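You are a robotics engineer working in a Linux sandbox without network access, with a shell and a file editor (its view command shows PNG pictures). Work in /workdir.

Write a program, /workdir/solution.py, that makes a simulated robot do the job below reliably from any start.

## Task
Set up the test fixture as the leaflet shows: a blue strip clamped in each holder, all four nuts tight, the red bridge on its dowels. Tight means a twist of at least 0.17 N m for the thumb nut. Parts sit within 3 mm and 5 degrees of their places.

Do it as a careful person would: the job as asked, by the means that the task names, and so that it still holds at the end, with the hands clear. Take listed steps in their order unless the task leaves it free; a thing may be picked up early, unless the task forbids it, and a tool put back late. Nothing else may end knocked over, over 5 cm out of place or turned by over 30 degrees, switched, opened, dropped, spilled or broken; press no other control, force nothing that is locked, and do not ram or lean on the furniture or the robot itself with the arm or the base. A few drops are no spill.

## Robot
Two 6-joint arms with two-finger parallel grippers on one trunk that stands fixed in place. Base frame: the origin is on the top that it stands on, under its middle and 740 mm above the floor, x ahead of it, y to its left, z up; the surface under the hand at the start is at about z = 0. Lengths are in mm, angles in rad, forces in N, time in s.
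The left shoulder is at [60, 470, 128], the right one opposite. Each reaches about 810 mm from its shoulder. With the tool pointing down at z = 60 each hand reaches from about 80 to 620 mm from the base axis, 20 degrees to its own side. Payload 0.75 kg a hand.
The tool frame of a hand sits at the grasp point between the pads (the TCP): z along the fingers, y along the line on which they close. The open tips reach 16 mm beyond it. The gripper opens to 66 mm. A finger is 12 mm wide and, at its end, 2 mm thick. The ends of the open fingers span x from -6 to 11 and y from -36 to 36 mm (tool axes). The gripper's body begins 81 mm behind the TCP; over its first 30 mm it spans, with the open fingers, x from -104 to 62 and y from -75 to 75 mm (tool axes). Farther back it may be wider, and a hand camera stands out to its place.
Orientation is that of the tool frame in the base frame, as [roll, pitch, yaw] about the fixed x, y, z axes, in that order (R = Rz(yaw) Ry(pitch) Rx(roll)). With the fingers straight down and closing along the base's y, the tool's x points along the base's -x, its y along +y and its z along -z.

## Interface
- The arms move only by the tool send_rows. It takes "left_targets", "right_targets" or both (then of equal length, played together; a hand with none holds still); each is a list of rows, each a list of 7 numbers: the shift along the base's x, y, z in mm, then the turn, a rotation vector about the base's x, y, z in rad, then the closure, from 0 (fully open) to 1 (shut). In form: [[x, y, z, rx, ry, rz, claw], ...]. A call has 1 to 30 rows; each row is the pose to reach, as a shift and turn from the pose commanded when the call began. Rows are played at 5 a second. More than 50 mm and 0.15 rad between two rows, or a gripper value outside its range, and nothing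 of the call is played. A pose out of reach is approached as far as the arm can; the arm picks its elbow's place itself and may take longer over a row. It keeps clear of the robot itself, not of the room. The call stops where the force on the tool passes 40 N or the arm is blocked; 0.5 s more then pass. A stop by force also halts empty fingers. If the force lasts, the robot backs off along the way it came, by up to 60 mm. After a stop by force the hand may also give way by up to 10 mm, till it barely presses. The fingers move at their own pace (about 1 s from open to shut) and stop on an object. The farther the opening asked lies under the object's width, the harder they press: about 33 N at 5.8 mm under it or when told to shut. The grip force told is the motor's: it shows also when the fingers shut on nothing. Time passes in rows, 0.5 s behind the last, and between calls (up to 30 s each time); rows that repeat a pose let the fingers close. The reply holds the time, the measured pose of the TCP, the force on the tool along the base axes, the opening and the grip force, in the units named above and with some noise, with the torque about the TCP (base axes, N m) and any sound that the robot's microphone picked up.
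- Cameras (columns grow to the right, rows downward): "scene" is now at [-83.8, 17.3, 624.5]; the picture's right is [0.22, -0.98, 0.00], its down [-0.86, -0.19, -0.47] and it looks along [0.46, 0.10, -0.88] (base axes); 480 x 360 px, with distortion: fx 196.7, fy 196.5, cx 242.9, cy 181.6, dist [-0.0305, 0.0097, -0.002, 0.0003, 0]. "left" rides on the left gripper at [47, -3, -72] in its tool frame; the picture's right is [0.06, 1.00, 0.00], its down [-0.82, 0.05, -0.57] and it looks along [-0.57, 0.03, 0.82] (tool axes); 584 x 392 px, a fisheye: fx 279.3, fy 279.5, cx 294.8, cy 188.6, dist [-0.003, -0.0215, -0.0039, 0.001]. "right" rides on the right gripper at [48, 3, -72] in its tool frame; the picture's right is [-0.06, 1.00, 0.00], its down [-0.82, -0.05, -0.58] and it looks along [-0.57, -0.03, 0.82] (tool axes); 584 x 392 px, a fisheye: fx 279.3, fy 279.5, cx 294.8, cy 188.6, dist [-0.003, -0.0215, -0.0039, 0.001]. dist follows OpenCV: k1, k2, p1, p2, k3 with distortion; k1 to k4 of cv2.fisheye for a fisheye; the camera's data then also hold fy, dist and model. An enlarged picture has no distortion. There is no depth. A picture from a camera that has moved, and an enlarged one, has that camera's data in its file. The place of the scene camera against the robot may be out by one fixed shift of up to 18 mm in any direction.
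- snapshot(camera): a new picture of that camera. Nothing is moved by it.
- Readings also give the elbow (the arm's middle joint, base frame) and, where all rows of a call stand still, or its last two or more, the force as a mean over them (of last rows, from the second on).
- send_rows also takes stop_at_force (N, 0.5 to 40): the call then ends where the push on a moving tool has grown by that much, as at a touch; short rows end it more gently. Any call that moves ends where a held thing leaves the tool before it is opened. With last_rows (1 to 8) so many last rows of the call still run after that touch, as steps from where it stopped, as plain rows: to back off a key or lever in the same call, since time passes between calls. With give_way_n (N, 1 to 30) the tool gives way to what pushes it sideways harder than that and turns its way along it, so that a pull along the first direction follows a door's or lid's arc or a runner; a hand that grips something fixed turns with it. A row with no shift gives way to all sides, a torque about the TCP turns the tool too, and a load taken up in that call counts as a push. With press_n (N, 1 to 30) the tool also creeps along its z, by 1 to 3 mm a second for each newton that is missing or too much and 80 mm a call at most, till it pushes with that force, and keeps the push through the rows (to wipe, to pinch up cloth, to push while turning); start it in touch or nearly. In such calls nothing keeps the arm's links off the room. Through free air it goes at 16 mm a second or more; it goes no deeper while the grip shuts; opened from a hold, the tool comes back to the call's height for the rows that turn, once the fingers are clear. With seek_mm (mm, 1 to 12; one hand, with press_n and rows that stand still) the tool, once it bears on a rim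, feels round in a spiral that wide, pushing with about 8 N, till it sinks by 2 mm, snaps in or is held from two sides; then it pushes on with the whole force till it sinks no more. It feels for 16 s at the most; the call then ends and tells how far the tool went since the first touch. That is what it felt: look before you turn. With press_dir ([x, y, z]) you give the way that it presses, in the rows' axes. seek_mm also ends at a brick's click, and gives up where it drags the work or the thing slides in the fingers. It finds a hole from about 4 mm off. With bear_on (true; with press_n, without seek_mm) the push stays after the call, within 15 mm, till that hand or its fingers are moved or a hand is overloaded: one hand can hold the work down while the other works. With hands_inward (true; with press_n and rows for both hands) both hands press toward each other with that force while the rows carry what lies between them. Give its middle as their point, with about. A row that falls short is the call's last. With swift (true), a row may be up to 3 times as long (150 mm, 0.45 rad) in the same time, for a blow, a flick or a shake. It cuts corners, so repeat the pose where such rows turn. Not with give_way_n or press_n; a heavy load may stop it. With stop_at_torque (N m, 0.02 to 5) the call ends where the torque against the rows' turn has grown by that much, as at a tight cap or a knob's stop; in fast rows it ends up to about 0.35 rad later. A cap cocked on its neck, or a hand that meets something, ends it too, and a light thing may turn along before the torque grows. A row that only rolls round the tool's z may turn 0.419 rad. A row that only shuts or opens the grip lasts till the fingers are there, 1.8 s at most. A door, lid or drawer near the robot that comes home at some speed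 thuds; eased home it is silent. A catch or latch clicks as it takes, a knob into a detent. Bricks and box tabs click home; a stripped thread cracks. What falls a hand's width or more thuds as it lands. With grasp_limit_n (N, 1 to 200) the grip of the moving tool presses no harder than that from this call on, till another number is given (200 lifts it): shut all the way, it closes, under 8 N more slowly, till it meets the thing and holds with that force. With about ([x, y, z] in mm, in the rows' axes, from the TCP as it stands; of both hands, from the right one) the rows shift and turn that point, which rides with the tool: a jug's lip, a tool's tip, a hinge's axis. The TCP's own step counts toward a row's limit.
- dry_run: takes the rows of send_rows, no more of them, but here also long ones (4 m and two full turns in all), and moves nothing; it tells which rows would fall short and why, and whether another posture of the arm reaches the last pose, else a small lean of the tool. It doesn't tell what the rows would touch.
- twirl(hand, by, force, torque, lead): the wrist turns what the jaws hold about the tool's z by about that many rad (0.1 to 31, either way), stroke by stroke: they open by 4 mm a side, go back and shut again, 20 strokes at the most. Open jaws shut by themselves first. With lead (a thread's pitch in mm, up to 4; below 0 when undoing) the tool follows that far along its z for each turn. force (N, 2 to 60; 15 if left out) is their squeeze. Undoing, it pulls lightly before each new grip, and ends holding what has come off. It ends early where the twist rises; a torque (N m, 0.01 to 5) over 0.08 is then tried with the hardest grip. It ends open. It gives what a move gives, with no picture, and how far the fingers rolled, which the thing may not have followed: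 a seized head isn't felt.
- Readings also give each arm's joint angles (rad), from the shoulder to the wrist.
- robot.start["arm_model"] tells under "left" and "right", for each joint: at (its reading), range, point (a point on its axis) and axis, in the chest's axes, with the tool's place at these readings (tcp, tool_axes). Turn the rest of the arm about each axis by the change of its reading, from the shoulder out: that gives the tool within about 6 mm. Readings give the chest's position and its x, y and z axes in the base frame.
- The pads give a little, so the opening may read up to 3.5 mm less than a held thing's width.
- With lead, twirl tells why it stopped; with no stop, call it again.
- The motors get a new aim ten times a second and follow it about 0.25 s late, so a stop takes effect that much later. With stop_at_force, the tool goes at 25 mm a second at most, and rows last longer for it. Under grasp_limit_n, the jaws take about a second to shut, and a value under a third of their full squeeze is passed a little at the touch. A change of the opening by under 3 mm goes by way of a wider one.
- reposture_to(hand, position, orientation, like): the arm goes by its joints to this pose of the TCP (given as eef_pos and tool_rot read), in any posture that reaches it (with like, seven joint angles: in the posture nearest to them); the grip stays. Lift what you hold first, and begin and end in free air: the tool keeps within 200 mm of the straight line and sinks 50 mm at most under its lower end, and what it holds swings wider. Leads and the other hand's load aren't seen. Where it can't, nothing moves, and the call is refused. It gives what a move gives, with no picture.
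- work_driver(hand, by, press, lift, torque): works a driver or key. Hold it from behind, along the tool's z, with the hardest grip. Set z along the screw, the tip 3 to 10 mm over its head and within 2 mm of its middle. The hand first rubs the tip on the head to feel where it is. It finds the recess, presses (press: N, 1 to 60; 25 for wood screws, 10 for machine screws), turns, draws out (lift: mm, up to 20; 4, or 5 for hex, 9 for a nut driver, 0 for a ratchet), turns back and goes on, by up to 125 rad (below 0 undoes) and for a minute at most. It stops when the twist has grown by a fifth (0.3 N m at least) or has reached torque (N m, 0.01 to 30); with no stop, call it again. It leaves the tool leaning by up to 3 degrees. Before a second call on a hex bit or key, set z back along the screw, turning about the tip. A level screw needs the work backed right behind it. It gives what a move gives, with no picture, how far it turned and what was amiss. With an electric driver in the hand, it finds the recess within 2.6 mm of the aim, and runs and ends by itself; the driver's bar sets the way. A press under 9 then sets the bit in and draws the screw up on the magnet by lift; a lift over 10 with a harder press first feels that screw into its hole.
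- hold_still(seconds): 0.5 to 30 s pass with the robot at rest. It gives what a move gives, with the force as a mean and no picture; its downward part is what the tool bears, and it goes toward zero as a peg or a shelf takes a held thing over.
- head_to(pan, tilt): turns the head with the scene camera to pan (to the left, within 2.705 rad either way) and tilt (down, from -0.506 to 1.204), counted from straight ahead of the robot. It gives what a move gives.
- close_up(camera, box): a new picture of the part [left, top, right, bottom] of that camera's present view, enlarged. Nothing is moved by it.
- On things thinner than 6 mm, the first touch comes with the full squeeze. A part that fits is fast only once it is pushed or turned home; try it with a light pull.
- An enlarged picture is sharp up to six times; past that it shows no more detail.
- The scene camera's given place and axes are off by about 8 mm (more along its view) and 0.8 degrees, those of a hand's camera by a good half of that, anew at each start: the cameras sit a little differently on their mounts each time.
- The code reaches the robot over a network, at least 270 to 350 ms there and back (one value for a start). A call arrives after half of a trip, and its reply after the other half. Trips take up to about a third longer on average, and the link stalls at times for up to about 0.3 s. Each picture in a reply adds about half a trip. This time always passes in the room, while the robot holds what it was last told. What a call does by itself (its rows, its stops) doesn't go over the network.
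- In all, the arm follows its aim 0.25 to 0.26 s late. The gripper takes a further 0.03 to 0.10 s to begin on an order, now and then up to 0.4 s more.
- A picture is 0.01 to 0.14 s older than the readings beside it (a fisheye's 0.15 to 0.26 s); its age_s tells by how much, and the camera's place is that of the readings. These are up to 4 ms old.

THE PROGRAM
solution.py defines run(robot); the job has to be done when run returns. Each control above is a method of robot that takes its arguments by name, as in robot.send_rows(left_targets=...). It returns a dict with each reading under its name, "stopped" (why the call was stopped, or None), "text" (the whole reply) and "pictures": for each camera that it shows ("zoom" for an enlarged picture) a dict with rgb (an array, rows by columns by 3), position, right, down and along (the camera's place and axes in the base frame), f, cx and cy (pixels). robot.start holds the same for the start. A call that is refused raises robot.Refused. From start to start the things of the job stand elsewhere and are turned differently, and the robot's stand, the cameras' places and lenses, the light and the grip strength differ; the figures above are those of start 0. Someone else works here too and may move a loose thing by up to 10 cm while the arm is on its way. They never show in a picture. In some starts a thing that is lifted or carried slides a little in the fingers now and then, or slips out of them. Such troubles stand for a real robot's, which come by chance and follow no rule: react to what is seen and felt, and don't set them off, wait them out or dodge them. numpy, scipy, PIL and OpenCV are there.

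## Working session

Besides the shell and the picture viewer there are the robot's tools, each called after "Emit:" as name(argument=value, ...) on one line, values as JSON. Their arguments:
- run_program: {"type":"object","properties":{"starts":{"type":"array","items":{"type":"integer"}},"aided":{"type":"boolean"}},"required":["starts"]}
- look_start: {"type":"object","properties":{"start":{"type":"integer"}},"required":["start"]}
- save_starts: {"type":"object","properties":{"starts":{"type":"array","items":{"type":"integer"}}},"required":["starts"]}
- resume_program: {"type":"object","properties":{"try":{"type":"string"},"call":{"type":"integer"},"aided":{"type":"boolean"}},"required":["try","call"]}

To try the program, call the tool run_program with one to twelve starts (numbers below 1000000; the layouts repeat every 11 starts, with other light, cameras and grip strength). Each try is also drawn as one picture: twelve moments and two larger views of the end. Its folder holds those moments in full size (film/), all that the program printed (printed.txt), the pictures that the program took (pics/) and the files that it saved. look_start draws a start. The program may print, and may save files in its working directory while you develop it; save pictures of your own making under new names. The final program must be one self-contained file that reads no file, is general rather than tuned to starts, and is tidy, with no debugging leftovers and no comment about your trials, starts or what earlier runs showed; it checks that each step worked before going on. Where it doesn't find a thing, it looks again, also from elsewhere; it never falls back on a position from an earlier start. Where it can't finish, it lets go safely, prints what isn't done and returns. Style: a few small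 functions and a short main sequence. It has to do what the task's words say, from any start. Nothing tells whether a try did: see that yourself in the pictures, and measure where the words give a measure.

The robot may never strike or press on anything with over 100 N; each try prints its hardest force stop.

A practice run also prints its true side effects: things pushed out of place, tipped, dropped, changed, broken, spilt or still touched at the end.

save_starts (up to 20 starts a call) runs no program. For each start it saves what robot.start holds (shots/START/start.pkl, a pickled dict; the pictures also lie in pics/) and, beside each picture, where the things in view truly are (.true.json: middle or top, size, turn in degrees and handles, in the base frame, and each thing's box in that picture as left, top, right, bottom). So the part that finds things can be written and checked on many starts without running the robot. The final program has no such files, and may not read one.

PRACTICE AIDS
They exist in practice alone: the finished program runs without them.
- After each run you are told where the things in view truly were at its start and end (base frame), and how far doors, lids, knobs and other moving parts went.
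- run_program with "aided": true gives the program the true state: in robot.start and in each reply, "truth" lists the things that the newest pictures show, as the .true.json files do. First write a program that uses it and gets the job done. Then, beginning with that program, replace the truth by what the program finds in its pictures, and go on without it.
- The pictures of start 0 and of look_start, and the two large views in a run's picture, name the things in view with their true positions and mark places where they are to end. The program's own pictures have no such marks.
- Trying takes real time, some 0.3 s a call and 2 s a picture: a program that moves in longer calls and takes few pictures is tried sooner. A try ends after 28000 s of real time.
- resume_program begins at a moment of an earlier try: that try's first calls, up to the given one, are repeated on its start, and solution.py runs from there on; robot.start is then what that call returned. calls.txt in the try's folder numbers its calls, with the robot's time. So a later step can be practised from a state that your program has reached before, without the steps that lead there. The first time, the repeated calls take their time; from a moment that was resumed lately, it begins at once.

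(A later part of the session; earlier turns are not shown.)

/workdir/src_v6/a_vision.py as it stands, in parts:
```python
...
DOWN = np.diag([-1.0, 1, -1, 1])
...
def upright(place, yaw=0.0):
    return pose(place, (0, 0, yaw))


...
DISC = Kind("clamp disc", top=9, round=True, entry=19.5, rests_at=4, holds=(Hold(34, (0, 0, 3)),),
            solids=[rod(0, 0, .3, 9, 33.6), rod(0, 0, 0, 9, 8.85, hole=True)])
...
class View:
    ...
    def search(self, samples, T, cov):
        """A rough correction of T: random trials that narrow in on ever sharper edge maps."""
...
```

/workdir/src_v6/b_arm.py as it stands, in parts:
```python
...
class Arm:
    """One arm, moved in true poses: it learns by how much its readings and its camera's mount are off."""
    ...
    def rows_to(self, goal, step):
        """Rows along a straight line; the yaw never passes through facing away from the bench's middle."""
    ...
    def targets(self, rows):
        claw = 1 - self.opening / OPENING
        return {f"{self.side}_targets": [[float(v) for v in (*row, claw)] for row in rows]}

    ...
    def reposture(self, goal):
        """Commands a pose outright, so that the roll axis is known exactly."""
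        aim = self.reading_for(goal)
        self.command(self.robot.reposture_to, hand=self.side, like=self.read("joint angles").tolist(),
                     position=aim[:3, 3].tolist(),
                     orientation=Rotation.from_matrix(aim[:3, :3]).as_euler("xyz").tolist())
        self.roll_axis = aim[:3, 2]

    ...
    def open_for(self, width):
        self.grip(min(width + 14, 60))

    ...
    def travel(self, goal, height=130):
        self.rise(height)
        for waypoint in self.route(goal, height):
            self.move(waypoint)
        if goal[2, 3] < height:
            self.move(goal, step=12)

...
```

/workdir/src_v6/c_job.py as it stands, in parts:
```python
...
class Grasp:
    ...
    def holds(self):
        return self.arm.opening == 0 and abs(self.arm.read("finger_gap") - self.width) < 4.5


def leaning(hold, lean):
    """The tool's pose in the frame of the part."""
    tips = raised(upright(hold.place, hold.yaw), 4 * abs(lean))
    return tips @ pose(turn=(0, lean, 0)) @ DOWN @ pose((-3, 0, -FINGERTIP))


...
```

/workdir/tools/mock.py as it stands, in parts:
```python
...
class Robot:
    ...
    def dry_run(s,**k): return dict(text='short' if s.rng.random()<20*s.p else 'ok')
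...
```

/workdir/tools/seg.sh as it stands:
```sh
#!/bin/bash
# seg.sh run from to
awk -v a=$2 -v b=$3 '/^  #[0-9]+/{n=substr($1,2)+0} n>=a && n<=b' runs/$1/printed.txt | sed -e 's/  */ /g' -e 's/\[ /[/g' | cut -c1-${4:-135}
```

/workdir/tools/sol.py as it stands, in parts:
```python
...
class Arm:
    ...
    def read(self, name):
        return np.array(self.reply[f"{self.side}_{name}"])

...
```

```bash
cd /workdir && tools/seg.sh 025_start86 372 420 210 | grep -v step_down | tail -70
```

```text
 #372 dry right hand would fall short: row 2, 3, 4 (row 2: the arm would meet the robot's body; short by 88.0 mm and 0.0 rad; another posture of the arm reaches the last pose)
 #373 dry right hand would fall short: row 2, 3, 4 (row 2: the arm would meet the robot's body; short by 84.0 mm and 0.0 rad; another posture of the arm reaches the last pose)
 #374 dry right hand would fall short: row 2, 3, 4 (row 2: the arm would meet the robot's body; short by 80.0 mm and 0.0 rad; another posture of the arm reaches the last pose)
 #375 dry every row is in reach
 #376 dry right hand would fall short: row 3, 4 (row 3: the arm would meet the robot's body; short by 6.0 mm and 0.0 rad; another posture of the arm reaches the last pose)
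 #377 dry right hand would fall short: row 2, 3, 4 (row 2: the arm would meet the robot's body; short by 13.0 mm and 0.0 rad; another posture of the arm reaches the last pose)
 #378 dry right hand would fall short: row 2, 3, 4 (row 2: the arm would meet the robot's body; short by 80.0 mm and 0.0 rad; another posture of the arm reaches the last pose)
 #379 dry right hand would fall short: row 2, 3, 4 (row 2: the arm would meet the robot's body; short by 81.0 mm and 0.0 rad; another posture of the arm reaches the last pose)
 #380 dry every row is in reach
 #381 dry right hand would fall short: row 4 (row 4: the arm would meet the robot's body; short by 115.0 mm and 0.0 rad; another posture of the arm reaches the last pose)
 #382 dry right hand would fall short: row 3, 4 (row 3: the arm would meet the robot's body; short by 6.0 mm and 0.0 rad; another posture of the arm reaches the last pose)
 #383 dry right hand would fall short: row 2, 3, 4 (row 2: the arm would meet the robot's body; short by 80.0 mm and 0.0 rad; another posture of the arm reaches the last pose)
 #384 dry right hand would fall short: row 2, 3, 4 (row 2: the arm would meet the robot's body; short by 82.0 mm and 0.0 rad; another posture of the arm reaches the last pose)
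 #385 t599 grip r [0. 0. 0.] -> [169.4 -17.3 127.5] [-0.2 2. 76.3] F [1.6, 3.8, -2.3] 0.01 gap 48.2 
 #386 dry every row is in reach
 #387 dry right hand would fall short: row 2, 3, 4 (row 2: the arm would meet the robot's body; short by 63.0 mm and 0.0 rad; another posture of the arm reaches the last pose)
 #388 dry right hand would fall short: row 2, 3, 4 (row 2: the arm would meet the robot's body; short by 73.0 mm and 0.0 rad; another posture of the arm reaches the last pose)
 #389 dry right hand would fall short: row 2, 3, 4 (row 2: the arm would meet the robot's body; short by 85.0 mm and 0.0 rad; another posture of the arm reaches the last pose)
 #390 dry right hand would fall short: row 2, 3, 4 (row 2: the arm would meet the robot's body; short by 85.0 mm and 0.0 rad; another posture of the arm reaches the last pose)
 #391 dry every row is in reach
 #392 dry right hand would fall short: row 2, 3, 4 (row 2: the arm would meet the robot's body; short by 73.0 mm and 0.0 rad; another posture of the arm reaches the last pose)
 #393 dry right hand would fall short: row 2, 3, 4 (row 2: the arm would meet the robot's body; short by 81.0 mm and 0.0 rad; another posture of the arm reaches the last pose)
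 #394 dry right hand would fall short: row 2, 3, 4 (row 2: the arm would meet the robot's body; short by 87.0 mm and 0.0 rad; another posture of the arm reaches the last pose)
 #395 dry right hand would fall short: row 2, 3, 4 (row 2: the arm would meet the robot's body; short by 85.0 mm and 0.0 rad; another posture of the arm reaches the last pose)
 #396 dry every row is in reach
 #397 dry right hand would fall short: row 2, 3 (row 2: the arm would meet the robot's body; short by 23.0 mm and 0.0 rad; another posture of the arm reaches the last pose)
 #398 dry right hand would fall short: row 2, 3 (row 2: the arm would meet the robot's body; short by 41.0 mm and 0.0 rad; another posture of the arm reaches the last pose)
 #399 dry right hand would fall short: row 2, 3, 4 (row 2: the arm would meet the robot's body; short by 84.0 mm and 0.0 rad; another posture of the arm reaches the last pose)
 #400 dry right hand would fall short: row 2, 3, 4 (row 2: the arm would meet the robot's body; short by 85.0 mm and 0.0 rad; another posture of the arm reaches the last pose)
 #401 dry every row is in reach
 #402 dry right hand would fall short: row 2, 3, 4 (row 2: the arm would meet the robot's body; short by 74.0 mm and 0.0 rad; another posture of the arm reaches the last pose)
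 #403 dry right hand would fall short: row 2, 3, 4 (row 2: the arm would meet the robot's body; short by 92.0 mm and 0.0 rad; another posture of the arm reaches the last pose)
 #404 dry right hand would fall short: row 2, 3, 4 (row 2: the arm would meet the robot's body; short by 87.0 mm and 0.0 rad; another posture of the arm reaches the last pose)
 #405 dry right hand would fall short: row 2, 3, 4 (row 2: the arm would meet the robot's body; short by 85.0 mm and 0.0 rad; another posture of the arm reaches the last pose)
 #406 dry every row is in reach
 #407 dry every row is in reach
 #408 t611 move r [-127.1 -333.6 2. ] -> [44.3 -345.4 145. ] [-0.2 18.3 98.1] F [0.6, 8.5, 1.6] 0.08 gap 48.2 
 #409 t613 move r [-1.6 -4.4 -52.7] -> [42.8 -351.3 102.6] [-0.3 19.5 97.7] F [1.0, 2.1, 4.5] 0.13 gap 48.2 right hand out of reach, approached as far as the arm can: row 5 (row 5: the arm would meet the robot'
 #410 close_up right
 fit find clamp disc score 0.76 size 225 d [-0.5 -0.07 2.01 0.02 -0.02 -0. ] at [46.36 -357.16 5.95]
 ident clamp disc score 0.76 at [46.36 -357.16 5.95] 0
 #411 t615 move r [2.6 2.4 -48.3] -> [42.7 -351.5 102.3] [-0.3 19.6 97.7] F [0.4, 0.7, 4.4] 0.06 gap 48.2 right hand out of reach, approached as far as the arm can: row 1 (row 1: the arm would meet the robot's 
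TROUBLE #411 the hand does not get there
 #412 t616 grip r [0. 0. 0.] -> [42.7 -351.6 102.2] [-0.3 19.6 97.7] F [0.6, 0.4, 2.9] 0.1 gap 48.2 
 #413 t618 move r [0. -0. 55.] -> [42.4 -353.5 152.7] [0.1 20.7 98.2] F [-1.1, 0.3, -6.8] -0.01 gap 48.2 
===== #413 t618 install clamp disc
 #414 t622 move r [220.4 -43.9 67.7] -> [255.8 -399.7 221.1] [0.1 -0.1 23.2] F [-6.3, -1.4, -4.6] 0.0 gap 48.2 
 #415 close_up scene
 #416 close_up scene
 fit find clamp disc score 0.57 size 164 d [-0.22 0.02 0.12 -0.02 -0.03 0.01] at [43.78 -357.98 4.12]
 ident clamp disc score 0.57 at [43.78 -357.98 4.12] 0
 #417 t624 grip r [0. 0. 0.] -> [256.3 -399.8 221.6] [0.1 -0.2 22.9] F [-5.0, -1.2, -3.8] -0.01 gap 48.2 
 #418 dry every row is in reach
 #419 dry right hand would fall short: row 2, 3, 4 (row 2: the arm would meet the robot's body; short by 96.0 mm and 0.0 rad; another posture of the arm reaches the last pose)
 #420 dry right hand would fall short: row 2, 3, 4 (row 2: the arm would meet the robot's body; short by 96.0 mm and 0.0 rad; another posture of the arm reaches the last pose)
```

```bash
cd /workdir && tools/seg.sh 025_start86 420 914 150 | grep -v "step_down\|dry \|fit \|grip\|close_up" | cut -c1-130 | head -90; python3 - <<'EOF'
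import pickle,numpy as np
np.set_printoptions(precision=3,suppress=True,linewidth=200)
D=pickle.load(open('/workdir/runs/025_start86/log.pkl','rb'))
m=D['start']['arm_model']['right']
print(m['point'],m['range'])
for e in D['log']:
    if e['call']=='state' and e['n']>300: print(e['n'],e['state']['arms'][0]['errors'],e['state']['plate'][:3,3])
    if e.get('n') in (409,411) and 'reply' in e: print(e['reply']['text'])
EOF
```

```text
 #477 t651 move r [-217.7 46.9 -93.1] -> [46.9 -347.1 132.4] [-0.3 19.6 97.9] F [1.0, 1.2, 5.5] 0.04 gap 48.2 
 #478 t653 move r [-4.3 -2.6 -39.9] -> [41.4 -350.1 92.7] [0. 19.7 97.9] F [-0.1, 1.0, 4.6] 0.04 gap 48.2 
 ident clamp disc score 0.78 at [46.43 -357.03 5.66] 0
 #480 t655 move r [4. 1.4 -38.7] -> [41.7 -349.7 78.6] [0.2 20. 98. ] F [-0.5, 1.6, 6.2] -0.07 gap 48.2 right hand out of reach, a
TROUBLE #480 the hand does not get there
 #482 t657 move r [-0.1 -0. 55. ] -> [41.8 -350. 78.3] [0.2 20.1 98. ] F [-0.1, 0.0, 4.8] -0.03 gap 48.2 right hand out of reach, 
TROUBLE #482 the hand does not get there
===== #482 t657 install clamp disc
 #483 t659 rise r [-0.1 -0. 59.7] -> [41.9 -352.4 133.5] [0.3 21.2 97.9] F [-0.3, 0.6, -7.2] -0.04 gap 48.2 
 #484 t662 move r [220.9 -45. 86.9] -> [256. -399.6 218.9] [-0.2 -0.1 23.5] F [-6.7, -1.6, -3.7] 0.0 gap 48.2 
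 ident clamp disc score 0.56 at [43.77 -357.96 4.15] 0
 #488 t668 move l [-133.5 -202.4 -38.5] -> [131.2 211.4 189.6] [-0.3 0.1 -85.5] F [-1.0, 7.4, -3.1] 0.06 gap 33.1 
 #490 t670 move l [8.5 -81.7 -0.3] -> [139.7 129.5 189.9] [0.1 -0.4 -86.3] F [-1.0, 8.2, -4.1] -0.04 gap 33.1 
 #491 t672 move l [-113.7 -1.7 -0. ] -> [31.3 126.8 188.7] [0.3 0.5 -86.1] F [-0.3, -10.3, 0.9] 0.03 gap 33.1 
 ident clamp disc score 0.47 at [1.94 -18.18 19.64] 0
 ident clamp disc score 0.41 at [1.41 -87.06 62.55] 0
 #493 t676 move l [112.5 2.1 -0. ] -> [138.2 129.7 192.5] [-0.1 0.2 -85.9] F [-2.5, 8.8, -5.1] 0.01 gap 33.1 
 #494 t679 move l [-81.2 68.5 -1.8] -> [61.1 197.1 188.4] [1.3 -0.6 -17.5] F [0.8, -9.6, 1.7] -0.01 gap 33.1 
 ident clamp disc score 0.42 at [282.49 54.19 42.67] 0
 #496 t683 move l [145. 58.3 1.8] -> [198.3 253.5 189.8] [-0.3 0. 0.2] F [-4.2, 5.1, -3.5] 0.04 gap 33.1 
 #498 t686 move l [63.4 155.8 30.5] -> [259.2 397.1 219.7] [-0.9 0.9 -23. ] F [-0.9, -1.1, -4.7] 0.02 gap 33.1 
 #499 t689 move r [-128.4 188.1 -28.9] -> [133. -210.8 188.9] [0.2 0.1 85.3] F [-1.5, -4.0, -1.4] -0.01 gap 48.2 
 ident clamp disc score 0.42 at [2.02 -167.27 0.84] 0
 ident clamp disc score 0.45 at [-8.24 -229.22 -2.29] 0
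 ident clamp disc score 0.46 at [-19.43 -291.01 -6.5 ] 0
 ident clamp disc score 0.41 at [0.31 -230.17 12.8 ] 0
 ident clamp disc score 0.40 at [8.96 -172.69 13.67] 0
 #501 t694 move r [6.9 80.7 1.2] -> [142.3 -130.1 190.7] [-0.1 -0.5 86.4] F [-2.5, -9.5, -4.7] -0.03 gap 48.2 
 #502 t696 move r [-112.7 -0.8 -0.7] -> [28.6 -126.8 186.9] [-0.5 0.5 86.1] F [0.7, 4.2, -2.5] 0.0 gap 48.2 
 ident clamp disc score 0.48 at [75.2 57.51 16.49] 0
 #504 t700 move r [111.8 0.9 0. ] -> [139.6 -130.8 190.1] [-0.2 0.3 85.8] F [-3.5, -8.5, -4.1] -0.03 gap 48.2 
 #505 t703 move r [-79.9 -69.8 -0.2] -> [62.6 -194. 192.2] [-0.8 -0.7 17.4] F [1.3, 9.8, 1.8] 0.02 gap 48.2 
 ident clamp disc score 0.44 at [68.38 -97.44 72.35] 0
 #507 t707 move r [138.3 -54.6 -2.2] -> [196.3 -253.7 189.9] [0.2 0. -0.1] F [1.2, 3.5, 3.7] 0.02 gap 48.2 
 ident clamp disc score 0.40 at [163.68 -183.55 0.35] 0
 #565 t736 move r [-154.6 -97.4 -59.8] -> [42.7 -347.2 132.8] [0.9 20.1 98.1] F [0.3, 7.9, 1.4] -0.05 gap 48.2 
 #566 t737 move r [-0.1 -2.5 -40.2] -> [44. -350.3 102. ] [0.2 20. 98.3] F [0.1, 1.1, 5.2] -0.05 gap 48.2 right hand out of reach,
 ident clamp disc score 0.78 at [46.29 -357.19 6.14] 0
 #568 t739 move r [1.3 1.4 -47.5] -> [44.1 -350.5 101.8] [0.2 20. 98.3] F [0.3, 0.9, 5.2] 0.01 gap 48.2 right hand out of reach, a
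TROUBLE #568 the hand does not get there
 #570 t743 move r [-0. -0. 55.] -> [44.3 -352.9 152. ] [0. 21. 98.1] F [-0.3, 0.6, -6.2] 0.0 gap 48.2 
===== #570 t743 install clamp disc
 #571 t746 move r [218.5 -44.5 68.4] -> [256.9 -399.8 219.7] [-0.4 0. 23.3] F [-6.2, -2.1, -3.4] 0.03 gap 48.2 
 ident clamp disc score 0.56 at [43.78 -357.99 4.1 ] 0
 #575 t751 move l [-133.8 -199.7 -30. ] -> [130.2 215.7 191.2] [-0.2 -0.4 -85.7] F [-1.3, 6.6, -2.8] 0.05 gap 33.1 
 #577 t754 move l [9.5 -86. -2. ] -> [143. 126.6 189.3] [0.1 -0.1 -86.3] F [-0.6, 8.4, -5.1] 0.01 gap 33.1 
 #578 t756 move l [-117.1 1.2 0.7] -> [29. 127.1 186.4] [0.2 0.5 -86.1] F [-1.4, -8.9, 2.4] 0.02 gap 33.1 
 ident clamp disc score 0.53 at [73.35 3.24 20.98] 0
 #580 t759 move l [115. 2.2 -0. ] -> [138.3 131.4 189.9] [-0.1 -0. -86. ] F [-2.8, 9.2, -2.2] 0.01 gap 33.1 
 #581 t763 move l [126.5 281.4 31.2] -> [259.1 397.2 219.1] [0.4 0.2 -23.1] F [-1.4, 0.4, -5.3] 0.0 gap 33.1 
 #587 t770 move r [-185.2 401.1 -90.9] -> [78.4 2.5 125.7] [-0.8 -0.6 19.5] F [-1.0, -15.6, -3.7] 0.02 gap 48.2 
 #588 t772 move r [-2.2 1.7 -15.7] -> [76.9 7.6 115.1] [0.2 -0.4 19.3] F [0.6, 1.6, 4.4] 0.05 gap 48.2 
TROUBLE #589 the clamp disc is not where it was
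 #591 t776 move r [-0.1 -0.1 55. ] -> [76.5 5.7 154.1] [-1.6 0.3 19.3] F [0.8, -1.0, -7.0] -0.01 gap 48.2 
===== #591 t776 install clamp disc
 #650 t804 move r [-33.5 -356.8 -28.8] -> [42.8 -346.5 144.7] [2.2 19.7 98.2] F [-0.5, 7.1, 1.7] -0.07 gap 48.2 
 #651 t806 move r [-0.1 -3.3 -52.3] -> [42.1 -352.1 103.7] [0.6 20. 98.2] F [1.0, 1.6, 4.9] -0.05 gap 48.2 right hand out of reach
 ident clamp disc score 0.75 at [46.32 -357. 5.31] 0
 #653 t808 move r [3.1 3.4 -50. ] -> [42.2 -352.3 103.5] [0.6 20. 98.2] F [1.2, 1.3, 5.2] -0.02 gap 48.2 right hand out of reach, 
TROUBLE #653 the hand does not get there
 #655 t812 move r [0. -0. 55.] -> [42.2 -354.7 154.1] [0.6 21. 98.1] F [0.7, 0.0, -6.8] 0.01 gap 48.2 
===== #655 t812 install clamp disc
 #656 t815 move r [220.6 -42.7 66.3] -> [255.7 -398.1 218.5] [-0.5 -0.2 23.3] F [-6.6, -2.5, -4.4] 0.01 gap 48.2 
 ident clamp disc score 0.56 at [43.78 -357.98 4.12] 0
 #660 t820 move l [-133.7 -199.6 -29.6] -> [130.6 211.8 191.2] [-0.4 0.1 -85.6] F [-0.8, 6.0, -2.1] 0.05 gap 33.1 
 #662 t823 move l [9.1 -82.1 -1.9] -> [141. 129.8 188.9] [0. -0.4 -86.1] F [-1.2, 8.9, -4.5] -0.01 gap 33.1 
 #663 t825 move l [-115. -2. 1.1] -> [30.2 129.1 186.5] [0.3 0.5 -86.3] F [-0.8, -3.5, -2.3] -0.05 gap 33.1 
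 ident clamp disc score 0.48 at [77.03 22.04 16.5 ] 0
 ident clamp disc score 0.43 at [-1.31 -114.32 43. ] 0
 ident clamp disc score 0.47 at [-0.49 -91.64 63.15] 0
 #665 t828 move l [113.7 2.2 -0. ] -> [139.9 131.1 190.9] [0. -0.1 -86. ] F [-2.5, 6.7, -2.6] -0.01 gap 33.1 
 #666 t832 move l [-82.9 67.1 -0.3] -> [61.7 194.9 191. ] [1.1 -0.4 -17.4] F [0.4, -9.5, 1.9] -0.02 gap 33.1 
 ident clamp disc score 0.42 at [256.01 68.84 64.48] 0
 #668 t835 move l [144.4 60.4 -0.7] -> [196.6 255. 189.2] [0.1 0.1 0.2] F [-2.3, 3.6, -1.4] 0.05 gap 33.1 
 #670 t839 move l [65.1 154.3 31.2] -> [261.7 395.8 220.7] [-1. 0.7 -22.8] F [-0.4, -0.7, -5.6] 0.02 gap 33.1 
 #671 t842 move r [-128. 186.6 -28.5] -> [134.2 -213.3 190.2] [0.3 0.4 85.6] F [-1.9, -7.5, -5.1] -0.02 gap 48.2 
 ident clamp disc score 0.42 at [0.63 -166.9 -1.89] 0
 ident clamp disc score 0.45 at [-8.47 -228.91 -3.09] 0
 ident clamp disc score 0.44 at [-18.69 -294.96 -3.65] -1
 ident clamp disc score 0.41 at [0.38 -230.78 12.4 ] 0
 ident clamp disc score 0.41 at [-8.27 -288. 11.57] 1
 #673 t846 move r [5.7 83.1 -0.1] -> [140.4 -128.3 189.6] [0.2 -0.5 86.2] F [-1.8, -10.7, -4.3] -0.01 gap 48.2 
 #674 t848 move r [-110.8 -2.6 0.4] -> [31.7 -128.4 187.8] [-0.4 0.4 86.3] F [0.4, 7.2, -2.1] 0.03 gap 48.2 
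 ident clamp disc score 0.49 at [75.3 57.96 16.7 ] 0
 #676 t853 move r [108.7 0.9 0. ] -> [136.4 -130.4 189.4] [-0.3 -0. 85.8] F [-2.3, -7.9, -4.4] -0.05 gap 48.2 
 #677 t856 move r [-76.6 -70.2 0.5] -> [61.9 -195.9 191.1] [-0.9 -0.6 17.7] F [0.3, 9.9, 1.9] 0.06 gap 48.2 
 ident clamp disc score 0.41 at [73.02 -86.6 46.14] 0
 ident clamp disc score 0.44 at [69.18 -94.42 66.92] 0
 #679 t860 move r [139. -52.6 -1.1] -> [197.5 -254. 188.8] [-0.2 0.1 -0.2] F [-3.6, -2.8, -3.5] 0.02 gap 48.2 
 ident clamp disc score 0.43 at [162.83 -180.7 -7.74] 0
[[60.0, -470.0, -48.0], [60.0, -470.0, 0.0], [60.0, -470.0, 0.0], [54.7, -469.8, 305.8], [237.7, -477.4, 386.1], [329.2, -481.2, 426.3], [327.7, -481.2, 321.5]] [[-3.05433, 3.05433], [-1.81514, 1.22173], [0.0, 0.0], [0.03491, 3.10669], [-3.05433, 3.05433], [-1.8326, 2.19911], [-3.05433, 3.05433]]
316 [ -0.      0.002  -0.003  -0.011   0.004  -0.036   1.459   2.073  -3.191   0.002  -0.003   0.    -12.313  -6.22    0.64 ] [120.595  41.024   0.   ]
353 [ -0.      0.001   0.     -0.015   0.004  -0.037   1.486   2.063  -3.157   0.002  -0.003   0.    -12.848  -5.864   0.61 ] [120.595  41.024   0.   ]
time: 612.8
left_eef_pos: [266.7, 409.3, 234.7]
left_tool_rot: [-3.136, 0.038, 2.737]
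left_contact_force: [-0.7, -0.4, 0.1]
left_wrist_torque: [0.0, 0.04, -0.01]
left_finger_gap: 33.1
left_gripper_force: 0.0
left_joint angles: [0.276, -0.501, 0.0, 2.025, 0.01, 1.581, -0.129]
left_elbow: [-28.7, 496.0, 420.2]
right_eef_pos: [52.5, -344.9, 101.8]
right_tool_rot: [-3.138, -0.335, -1.478]
right_contact_force: [1.0, 2.1, 4.5]
right_wrist_torque: [-0.24, -0.09, 0.13]
right_finger_gap: 48.2
right_gripper_force: 0.1
right_joint angles: [1.644, -0.452, 0.0, 2.484, -0.009, 1.447, -0.017]
right_elbow: [67.6, -547.7, 426.2]
right hand out of reach, approached as far as the arm can: row 5 (row 5: the arm would meet the robot's body; short by 10.0 mm and 0.0 rad)
right joints allow a turn about the tool's z of: [2.967, -2.967]
chest position: [-0.2, -0.1, 128.1]
chest axes: [[1.0, 0.0, 0.0], [0.0, 1.0, 0.0], [0.0, 0.0, 1.0]]
head pan, tilt: [0.063, 1.201]
time: 614.7
left_eef_pos: [266.7, 409.3, 234.7]
left_tool_rot: [-3.136, 0.038, 2.737]
left_contact_force: [0.9, -0.2, 0.0]
left_wrist_torque: [-0.05, -0.04, 0.03]
left_finger_gap: 33.1
left_gripper_force: 0.1
left_joint angles: [0.276, -0.501, 0.0, 2.025, 0.01, 1.581, -0.129]
left_elbow: [-28.7, 496.0, 420.2]
right_eef_pos: [52.4, -345.1, 101.5]
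right_tool_rot: [-3.138, -0.337, -1.478]
right_contact_force: [0.4, 0.7, 4.4]
right_wrist_torque: [-0.22, -0.1, 0.06]
right_finger_gap: 48.2
right_gripper_force: 0.1
right_joint angles: [1.644, -0.452, 0.0, 2.485, -0.009, 1.445, -0.017]
right_elbow: [67.6, -547.7, 426.2]
right hand out of reach, approached as far as the arm can: row 1 (row 1: the arm would meet the robot's body; short by 10.0 mm and 0.0 rad)
right joints allow a turn about the tool's z of: [2.967, -2.967]
chest position: [-0.2, -0.1, 128.1]
chest axes: [[1.0, 0.0, 0.0], [0.0, 1.0, 0.0], [0.0, 0.0, 1.0]]
head pan, tilt: [0.063, 1.201]
413 [ -0.      0.001   0.     -0.015   0.004  -0.037   1.486   2.063  -3.157   0.002  -0.003   0.    -12.848  -5.864   0.61 ] [120.595  41.024   0.   ]
482 [ -0.      0.001   0.     -0.015   0.004  -0.037   1.486   2.063  -3.157   0.002  -0.003   0.    -12.848  -5.864   0.61 ] [120.595  41.024   0.   ]
570 [ -0.      0.001   0.     -0.015   0.004  -0.037   1.486   2.063  -3.157   0.002  -0.003   0.    -12.848  -5.864   0.61 ] [120.595  41.024   0.   ]
591 [ -0.      0.001   0.     -0.015   0.004  -0.037   1.486   2.063  -3.157   0.002  -0.003   0.    -12.848  -5.864   0.61 ] [120.595  41.024   0.   ]
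655 [ -0.      0.001   0.     -0.015   0.004  -0.037   1.486   2.063  -3.157   0.002  -0.003   0.    -12.848  -5.864   0.61 ] [120.595  41.024   0.   ]
740 [ -0.      0.001   0.     -0.015   0.004  -0.037   1.486   2.063  -3.157   0.002  -0.003   0.    -12.848  -5.864   0.61 ] [120.595  41.024   0.   ]
760 [ -0.      0.001   0.     -0.015   0.004  -0.037   1.486   2.063  -3.157   0.002  -0.003   0.    -12.848  -5.864   0.61 ] [120.595  41.024   0.   ]
826 [ -0.      0.001   0.     -0.015   0.004  -0.037   1.486   2.063  -3.157   0.002  -0.003   0.    -12.848  -5.864   0.61 ] [120.595  41.024   0.   ]
```

```bash
cd /workdir && tools/seg.sh 025_start86 418 914 250 | grep "dry \|grip" | sed -e 's/right hand would fall short: //' -e 's/the arm would meet the robot.s body/BODY/' -e 's/ and 0.0 rad.*//' -e 's/every row is in reach/OK/' -e 's/ t[0-9]* grip.*/ GRIP/' -e 's/dry //' -e 's/row [0-9, ]*(row /r/' -e 's/: BODY; short by /:/' -e 's/.0 mm//' -e 's/ #[0-9]* //' | tr '\n' ' ' | sed 's/GRIP/\n/g' | grep -v "^ *$" | cut -c1-260; echo; python3 - <<'EOF'
import glob,re
# leans used for picks in all dev runs
from collections import Counter
for r in sorted(glob.glob('/workdir/runs/0[12][5689]_*')):
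    t=open(r+'/printed.txt').read()
    L=[]
    for m in re.finditer(r'pick [lr] \[.*?\] -> \[(.*?)\] \[(.*?)\]',t):
        p=list(map(float,m[1].split())); e=list(map(float,m[2].split()))
        if abs(e[1])>17: L.append((round(p[0]),round(p[1]),round(e[1]),round(e[2])))
    if L: print(r[-11:],L, t.count('would meet the robot') and len(re.findall('out of reach, approached',t)))
EOF
```

```text
OK r2:96 r2:96 r2:95 r2:84 r3:7 OK r2:98 r2:98 r2:94 r2:87 OK r2:93 r2:97 r2:95 r2:35 r2:28 OK r2:103 r2:99 r2:94 r2:89 OK r2:25 r2:97 r2:95 r3:6 OK r3:5 r2:98 r2:96 r4:111 
 OK r2:98 r2:98 r2:95 r2:85 OK r2:99 r2:99 r2:95 r2:89 OK r2:95 r2:98 r2:96 r2:37 r2:32 OK r2:104 r2:100 r2:95 r2:90 OK r2:93 r2:98 r2:97 OK 
 OK r2:97 r2:94 r2:83 r2:86 OK r2:98 r2:94 r2:88 r2:96 OK r2:97 r2:94 r2:29 r2:53 OK r2:99 r2:94 r2:88 r2:100 OK r2:97 r2:96 r3:5 r2:28 OK r2:98 r2:96 r4:108 r3:6 
 OK r2:97 r2:94 r2:81 r2:85 OK r2:98 r2:94 r2:87 r2:94 OK r2:97 r2:94 r2:28 r2:52 OK r2:99 r2:94 r2:88 r2:99 OK r2:97 r2:94 OK 
 OK r2:23 r3:11 OK 
 OK r2:78 r2:68 r2:82 r2:83 OK r2:78 r2:74 r2:82 r2:84 OK r2:78 r2:16 r2:78 r2:82 OK r2:78 r2:74 r2:88 r2:85 r2:29 OK r2:79 r3:7 r2:78 r2:83 r2:54 OK r2:80 r3:4 r2:74 r2:83 
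 OK r2:81 r2:81 r2:86 r2:86 OK r2:82 r2:81 r2:87 r2:88 OK r2:83 r2:76 r2:84 r2:87 OK r2:82 r2:80 r2:92 r2:89 r2:32 OK r2:83 OK 
 OK r2:75 r2:83 r2:96 r2:93 OK r2:84 r2:93 r2:97 r2:92 OK r2:24 r2:50 r2:96 r2:93 OK r2:84 r2:98 r2:98 r2:92 OK r3:3 r2:26 r2:96 r2:93 OK r4:106 r3:6 r2:95 r2:94 
 OK r2:80 r2:93 r2:97 r2:93 OK r2:85 r2:96 r2:97 r2:93 OK r2:27 r2:52 r2:96 r2:93 OK r2:86 r2:99 r2:98 r2:93 OK OK 
 OK r3:65 OK 
 OK r3:85 r3:88 r3:85 r3:74 OK r3:87 r3:88 r3:84 r3:77 OK r3:83 r3:87 r3:86 r3:25 r3:24 OK r3:94 r3:89 r3:85 r3:78 OK r3:75 r3:87 r3:85 r4:8 OK r3:53 r3:88 r3:86 r4:3 
 OK r3:90 r3:90 r3:89 r3:79 OK r3:92 r3:92 r3:88 r3:82 OK r3:86 r3:90 r3:89 r3:52 r3:27 OK r3:98 r3:93 r3:89 r3:83 OK r3:86 r3:91 r3:89 OK 
 OK r2:96 r2:91 r2:78 r2:83 OK r2:97 r2:91 r2:84 r2:92 OK r2:96 r2:92 r2:24 r2:51 OK r2:98 r2:92 r2:84 r2:97 OK r2:95 r2:92 r3:3 r2:26 OK r2:95 r2:92 r4:109 r3:6 
 OK r2:97 r2:93 r2:85 r2:94 OK r2:97 r2:92 r2:88 r2:96 OK r2:96 r2:93 r2:28 r2:82 OK r2:98 r2:92 r2:88 r2:99 OK r2:96 r2:93 OK 

015_start28 [(21, 290, -24, 7)] 0
015_start30 [(195, -387, 20, -11)] 0
015_start31 [(52, -345, 19, 94)] 0
015_start38 [(121, -127, -23, 80), (56, -120, -23, 90)] 1
016_start50 [(29, 293, -23, 7)] 0
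016_start53 [(40, -328, 19, 97)] 3
016_start54 [(63, -132, -23, 89)] 0
018_start31 [(52, -345, 19, 93)] 0
018_start58 [(80, -338, 20, 82)] 0
018_start61 [(104, -125, -24, 83), (40, -122, -23, 93), (226, -150, -23, 119)] 0
018_start64 [(52, -330, 19, 93)] 1
019_start31 [(52, -343, 19, 93)] 0
019_start74 [(-12, -190, -24, 14)] 0
025_start80 [(72, -336, 20, 86)] 0
025_start83 [(28, 293, -23, 7)] 0
025_start91 [(77, -328, 20, 82)] 0
```

```bash
cd /workdir && cat > exp/probe9.py <<'EOF'
import re
def run(robot):
    arm = Arm(robot, "right")
    arm.open_for(34)
    hold = DISC.holds[0]
    for head in (1.6, 2.1):
        out = np.array([np.cos(head), np.sin(head), 0])
        arm.travel(upright(np.array([60, -470, 150]) + 260 * out, head) @ DOWN)
        arm.reposture(upright(np.array([60, -470, 150]) + 260 * out, head) @ DOWN)
        for lean in (.35, .5, .6, .7):
            for yaw in ((-.3, 0, .3, .6) if head < 2 else (0,)):
                res = []
                for z in (4, 25, 45, 65, 85, 110):
                    P = [upright(np.array([60, -470, z]) + d * out, head - yaw) @ leaning(hold, lean) for d in (240, 60)]
                    t = robot.dry_run(**arm.targets([arm.rows_to(T, 50)[-1] for T in P]))["text"]
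                    m = re.search(r"short by ([\d.]+)", t)
                    res.append(60 + round(float(m[1])) if m else 60)
                print(head, lean, yaw, res)
    print(" " * 2500)
EOF
cat src/a_vision.py src/b_arm.py src/c_job.py exp/probe9.py > solution.py
```

```text
(no output)
```

Emit:
run_program(starts=[86], aided=true)

```text
start 86: the program ran to its end; ended at 53 s after 125 calls; force stops 0; side effects: none; picture: runs/026_start86/film.png
truly, at the start (base frame, mm): strip holder middle [15.0, 227.0, 11.0], turned -105.0 degrees; test strip middle [174.0, 298.0, 21.0], turned -97.0 degrees; clamp disc middle [78.0, -170.0, 9.0], turned -97.0 degrees; clamp disc middle [71.0, -230.0, 9.0], turned -97.0 degrees; strip holder middle [9.0, 316.0, 11.0], turned -93.0 degrees; test strip middle [168.0, 248.0, 21.0], turned -97.0 degrees; clamp disc middle [64.0, -289.0, 9.0], turned -97.0 degrees; clamp disc middle [57.0, -349.0, 9.0], turned -97.0 degrees; shadow bridge middle [167.0, -151.0, 23.0], turned -81.0 degrees; thumb nut middle [13.0, -162.0, 12.0], turned -97.0 degrees; thumb nut middle [6.0, -222.0, 12.0], turned -97.0 degrees; thumb nut middle [-1.0, -282.0, 12.0], turned -97.0 degrees; thumb nut middle [-9.0, -341.0, 12.0], turned -97.0 degrees; strip carton middle [540.0, 560.0, 23.0], turned -83.0 degrees; leaflet middle [430.0, 155.0, 133.0], turned -95.0 degrees; strip rest middle [171.0, 273.0, 10.0], turned -97.0 degrees
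truly, at the end (base frame, mm): strip holder middle [15.0, 227.0, 11.0], turned -105.0 degrees; test strip middle [174.0, 298.0, 21.0], turned -97.0 degrees; clamp disc middle [78.0, -170.0, 9.0], turned -97.0 degrees; clamp disc middle [71.0, -230.0, 9.0], turned -97.0 degrees; strip holder middle [9.0, 316.0, 11.0], turned -93.0 degrees; test strip middle [168.0, 248.0, 21.0], turned -97.0 degrees; clamp disc middle [64.0, -289.0, 9.0], turned -97.0 degrees; clamp disc middle [57.0, -349.0, 9.0], turned -97.0 degrees; shadow bridge middle [167.0, -151.0, 23.0], turned -81.0 degrees; thumb nut middle [13.0, -162.0, 12.0], turned -97.0 degrees; thumb nut middle [6.0, -222.0, 12.0], turned -97.0 degrees; thumb nut middle [-1.0, -282.0, 12.0], turned -97.0 degrees; thumb nut middle [-9.0, -341.0, 12.0], turned -97.0 degrees; clamp tray middle [36.0, -256.0, 5.0], turned -97.0 degrees; strip carton middle [540.0, 560.0, 23.0], turned -83.0 degrees; leaflet middle [430.0, 155.0, 133.0], turned -95.0 degrees
```

```bash
cd /workdir && grep -v "^ *$" runs/026_start86/printed.txt; tools/seg.sh 025_start82 424 462 150 | grep -v "step_down\|dry \|grip" | grep -v "fit find" | head -60
```

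```text
1.6 0.35 -0.3 [120, 123, 123, 123, 106, 60]
1.6 0.35 0 [112, 116, 116, 116, 101, 60]
1.6 0.35 0.3 [112, 112, 112, 112, 94, 60]
1.6 0.35 0.6 [123, 119, 119, 119, 77, 60]
1.6 0.5 -0.3 [116, 123, 123, 123, 109, 60]
1.6 0.5 0 [106, 115, 115, 115, 99, 60]
1.6 0.5 0.3 [102, 110, 110, 110, 94, 60]
1.6 0.5 0.6 [113, 118, 118, 118, 99, 60]
1.6 0.6 -0.3 [113, 120, 120, 120, 77, 60]
1.6 0.6 0 [103, 115, 115, 115, 99, 60]
1.6 0.6 0.3 [99, 109, 109, 109, 84, 60]
1.6 0.6 0.6 [109, 116, 116, 116, 102, 60]
1.6 0.7 -0.3 [110, 120, 120, 120, 84, 60]
1.6 0.7 0 [102, 112, 112, 112, 85, 60]
1.6 0.7 0.3 [97, 107, 107, 107, 85, 60]
1.6 0.7 0.6 [108, 116, 116, 116, 102, 60]
2.1 0.35 0 [116, 121, 122, 122, 116, 60]
2.1 0.5 0 [112, 120, 120, 120, 112, 60]
2.1 0.6 0 [109, 120, 120, 120, 112, 60]
2.1 0.7 0 [104, 119, 117, 117, 109, 60]
 #424 close_up scene
 ident thumb nut score 0.87 at [42.73 -306.23 3.76] 0
 ident thumb nut score 0.79 at [48.02 -245.86 4.29] 0
 ident thumb nut score 0.80 at [59.62 -126.54 3.3 ] 0
 ident thumb nut score 0.76 at [53.73 -186.23 3.9 ] 0
 ident lying nut score 0.55 at [307.11 -19.24 4.01] 177
 #428 t687 move r [70. 430. -103.8] -> [325.5 33.6 124.1] [-0.3 -14. 62.2] F [-8.4, -15.8, -4.5] 0.01 gap 38.5 
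 #429 t689 move r [1.3 1.9 -28.8] -> [324.5 39.4 103.1] [0.2 -15.2 62.5] F [0.4, 2.8, 7.1] 0.02 gap 38.1 
 #430 close_up right
TROUBLE #430 the thumb nut is not where it was
 #432 t693 move r [-0.7 -0.4 55.1] -> [326.2 36.8 140.8] [0. -13.5 62.3] F [-3.7, -6.8, -6.2] 0.0 gap 38.3 
===== #432 t693 install thumb nut
 #436 t697 move r [-19.8 -56.3 -11.6] -> [306.6 -18.5 131.7] [0.1 -14.3 61.4] F [8.0, 15.8, 1.5] -0.01 gap 38.3 
 #437 t699 move r [0.6 -1.5 -37.1] -> [306.8 -20.2 108. ] [-0. -15.8 61.3] F [1.4, 2.3, 4.5] -0.02 gap 38.3 
 #438 close_up right
 ident lying nut score 0.46 at [295.78 -19.38 13.32] 178
TROUBLE #438 a thumb nut has toppled
 #440 t707 move r [-0.9 -0.3 55.1] -> [306.7 -22.6 145. ] [-0.1 -13.6 61.4] F [0.7, 1.7, -6.8] -0.02 gap 38.3 
 #441 close_up right
 ident lying nut score 0.47 at [297.34 -18.49 10.61] 179
 #442 t715 move r [-48.5 -374.2 73.3] -> [262.8 -397.4 239.4] [-0.1 -2.7 22.5] F [5.9, 3.1, 2.7] -0.06 gap 38.3 
 #443 close_up scene
 #444 close_up scene
 ident bridge score 0.84 at [207.01 -213.27 -4.14] -91
 ident bridge score 0.55 at [50.14 -93.29 1.06] -5
TROUBLE #456 there is no room to turn a thumb nut over
===== #456 t715 install thumb nut
 #460 t733 move r [-203. 268.8 -107.9] -> [60.6 -133.2 127.6] [-0.2 -13.4 90. ] F [0.6, -8.5, -0.5] 0.01 gap 38.3 
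 #461 t734 move r [-0.2 6. -33.6] -> [59. -122.6 99.1] [0.2 -15.2 90.1] F [-0.6, 1.3, 5.8] 0.03 gap 38.3 
 #462 close_up right
 ident thumb nut score 0.87 at [57.54 -126.33 4.21] 0
```

```bash
cd /workdir && for r in runs/025_*; do awk -v r=${r##*_} '/^  #[0-9]+/{n=$1} /ident (lying|upturned)/{print r, n, $0}' $r/printed.txt; done | sed 's/  */ /g'; cat tools/mont.py | head -20; python3 - <<'EOF'
import cv2,numpy as np
ims=[cv2.imread(f'/workdir/runs/025_start82/fit_{n:04d}.jpg') for n in (423,424,438)]
ims=[cv2.resize(i,(640,int(640*i.shape[0]/i.shape[1]))) for i in ims]
h=max(i.shape[0] for i in ims)
cv2.imwrite('/workdir/tmp/m.png',np.hstack([np.pad(i,((0,h-i.shape[0]),(0,0),(0,0))) for i in ims]))
EOF
```

```text
start82 #423 ident lying nut score 0.53 at [326.8 36.3 4.56] 178
start82 #424 ident lying nut score 0.55 at [307.11 -19.24 4.01] 177
start82 #438 ident lying nut score 0.46 at [295.78 -19.38 13.32] 178
start82 #441 ident lying nut score 0.47 at [297.34 -18.49 10.61] 179
start87 #436 ident lying nut score 0.53 at [330.58 189.67 3.69] 178
import sys, cv2, numpy as np, os
def mont(files, out, cols=3, scale=1.0, label=True):
    ims=[cv2.imread(f) if isinstance(f,str) else f for f in files]
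    ims=[cv2.resize(i,None,fx=scale,fy=scale,interpolation=cv2.INTER_CUBIC if scale>1 else cv2.INTER_AREA) for i in ims]
    h=max(i.shape[0] for i in ims); w=max(i.shape[1] for i in ims)
    rows=(len(ims)+cols-1)//cols
    M=np.zeros((rows*h,cols*w,3),np.uint8)
    for k,i in enumerate(ims):
        r,c=divmod(k,cols)
        if label and isinstance(files[k],str):
            cv2.putText(i,os.path.basename(files[k])[:-4],(3,14),0,0.5,(0,255,255),1)
        M[r*h:r*h+i.shape[0],c*w:c*w+i.shape[1]]=i
    cv2.imwrite(out,M)
if __name__=='__main__':
    mont(sys.argv[4:],sys.argv[1],int(sys.argv[2]),float(sys.argv[3]))
```

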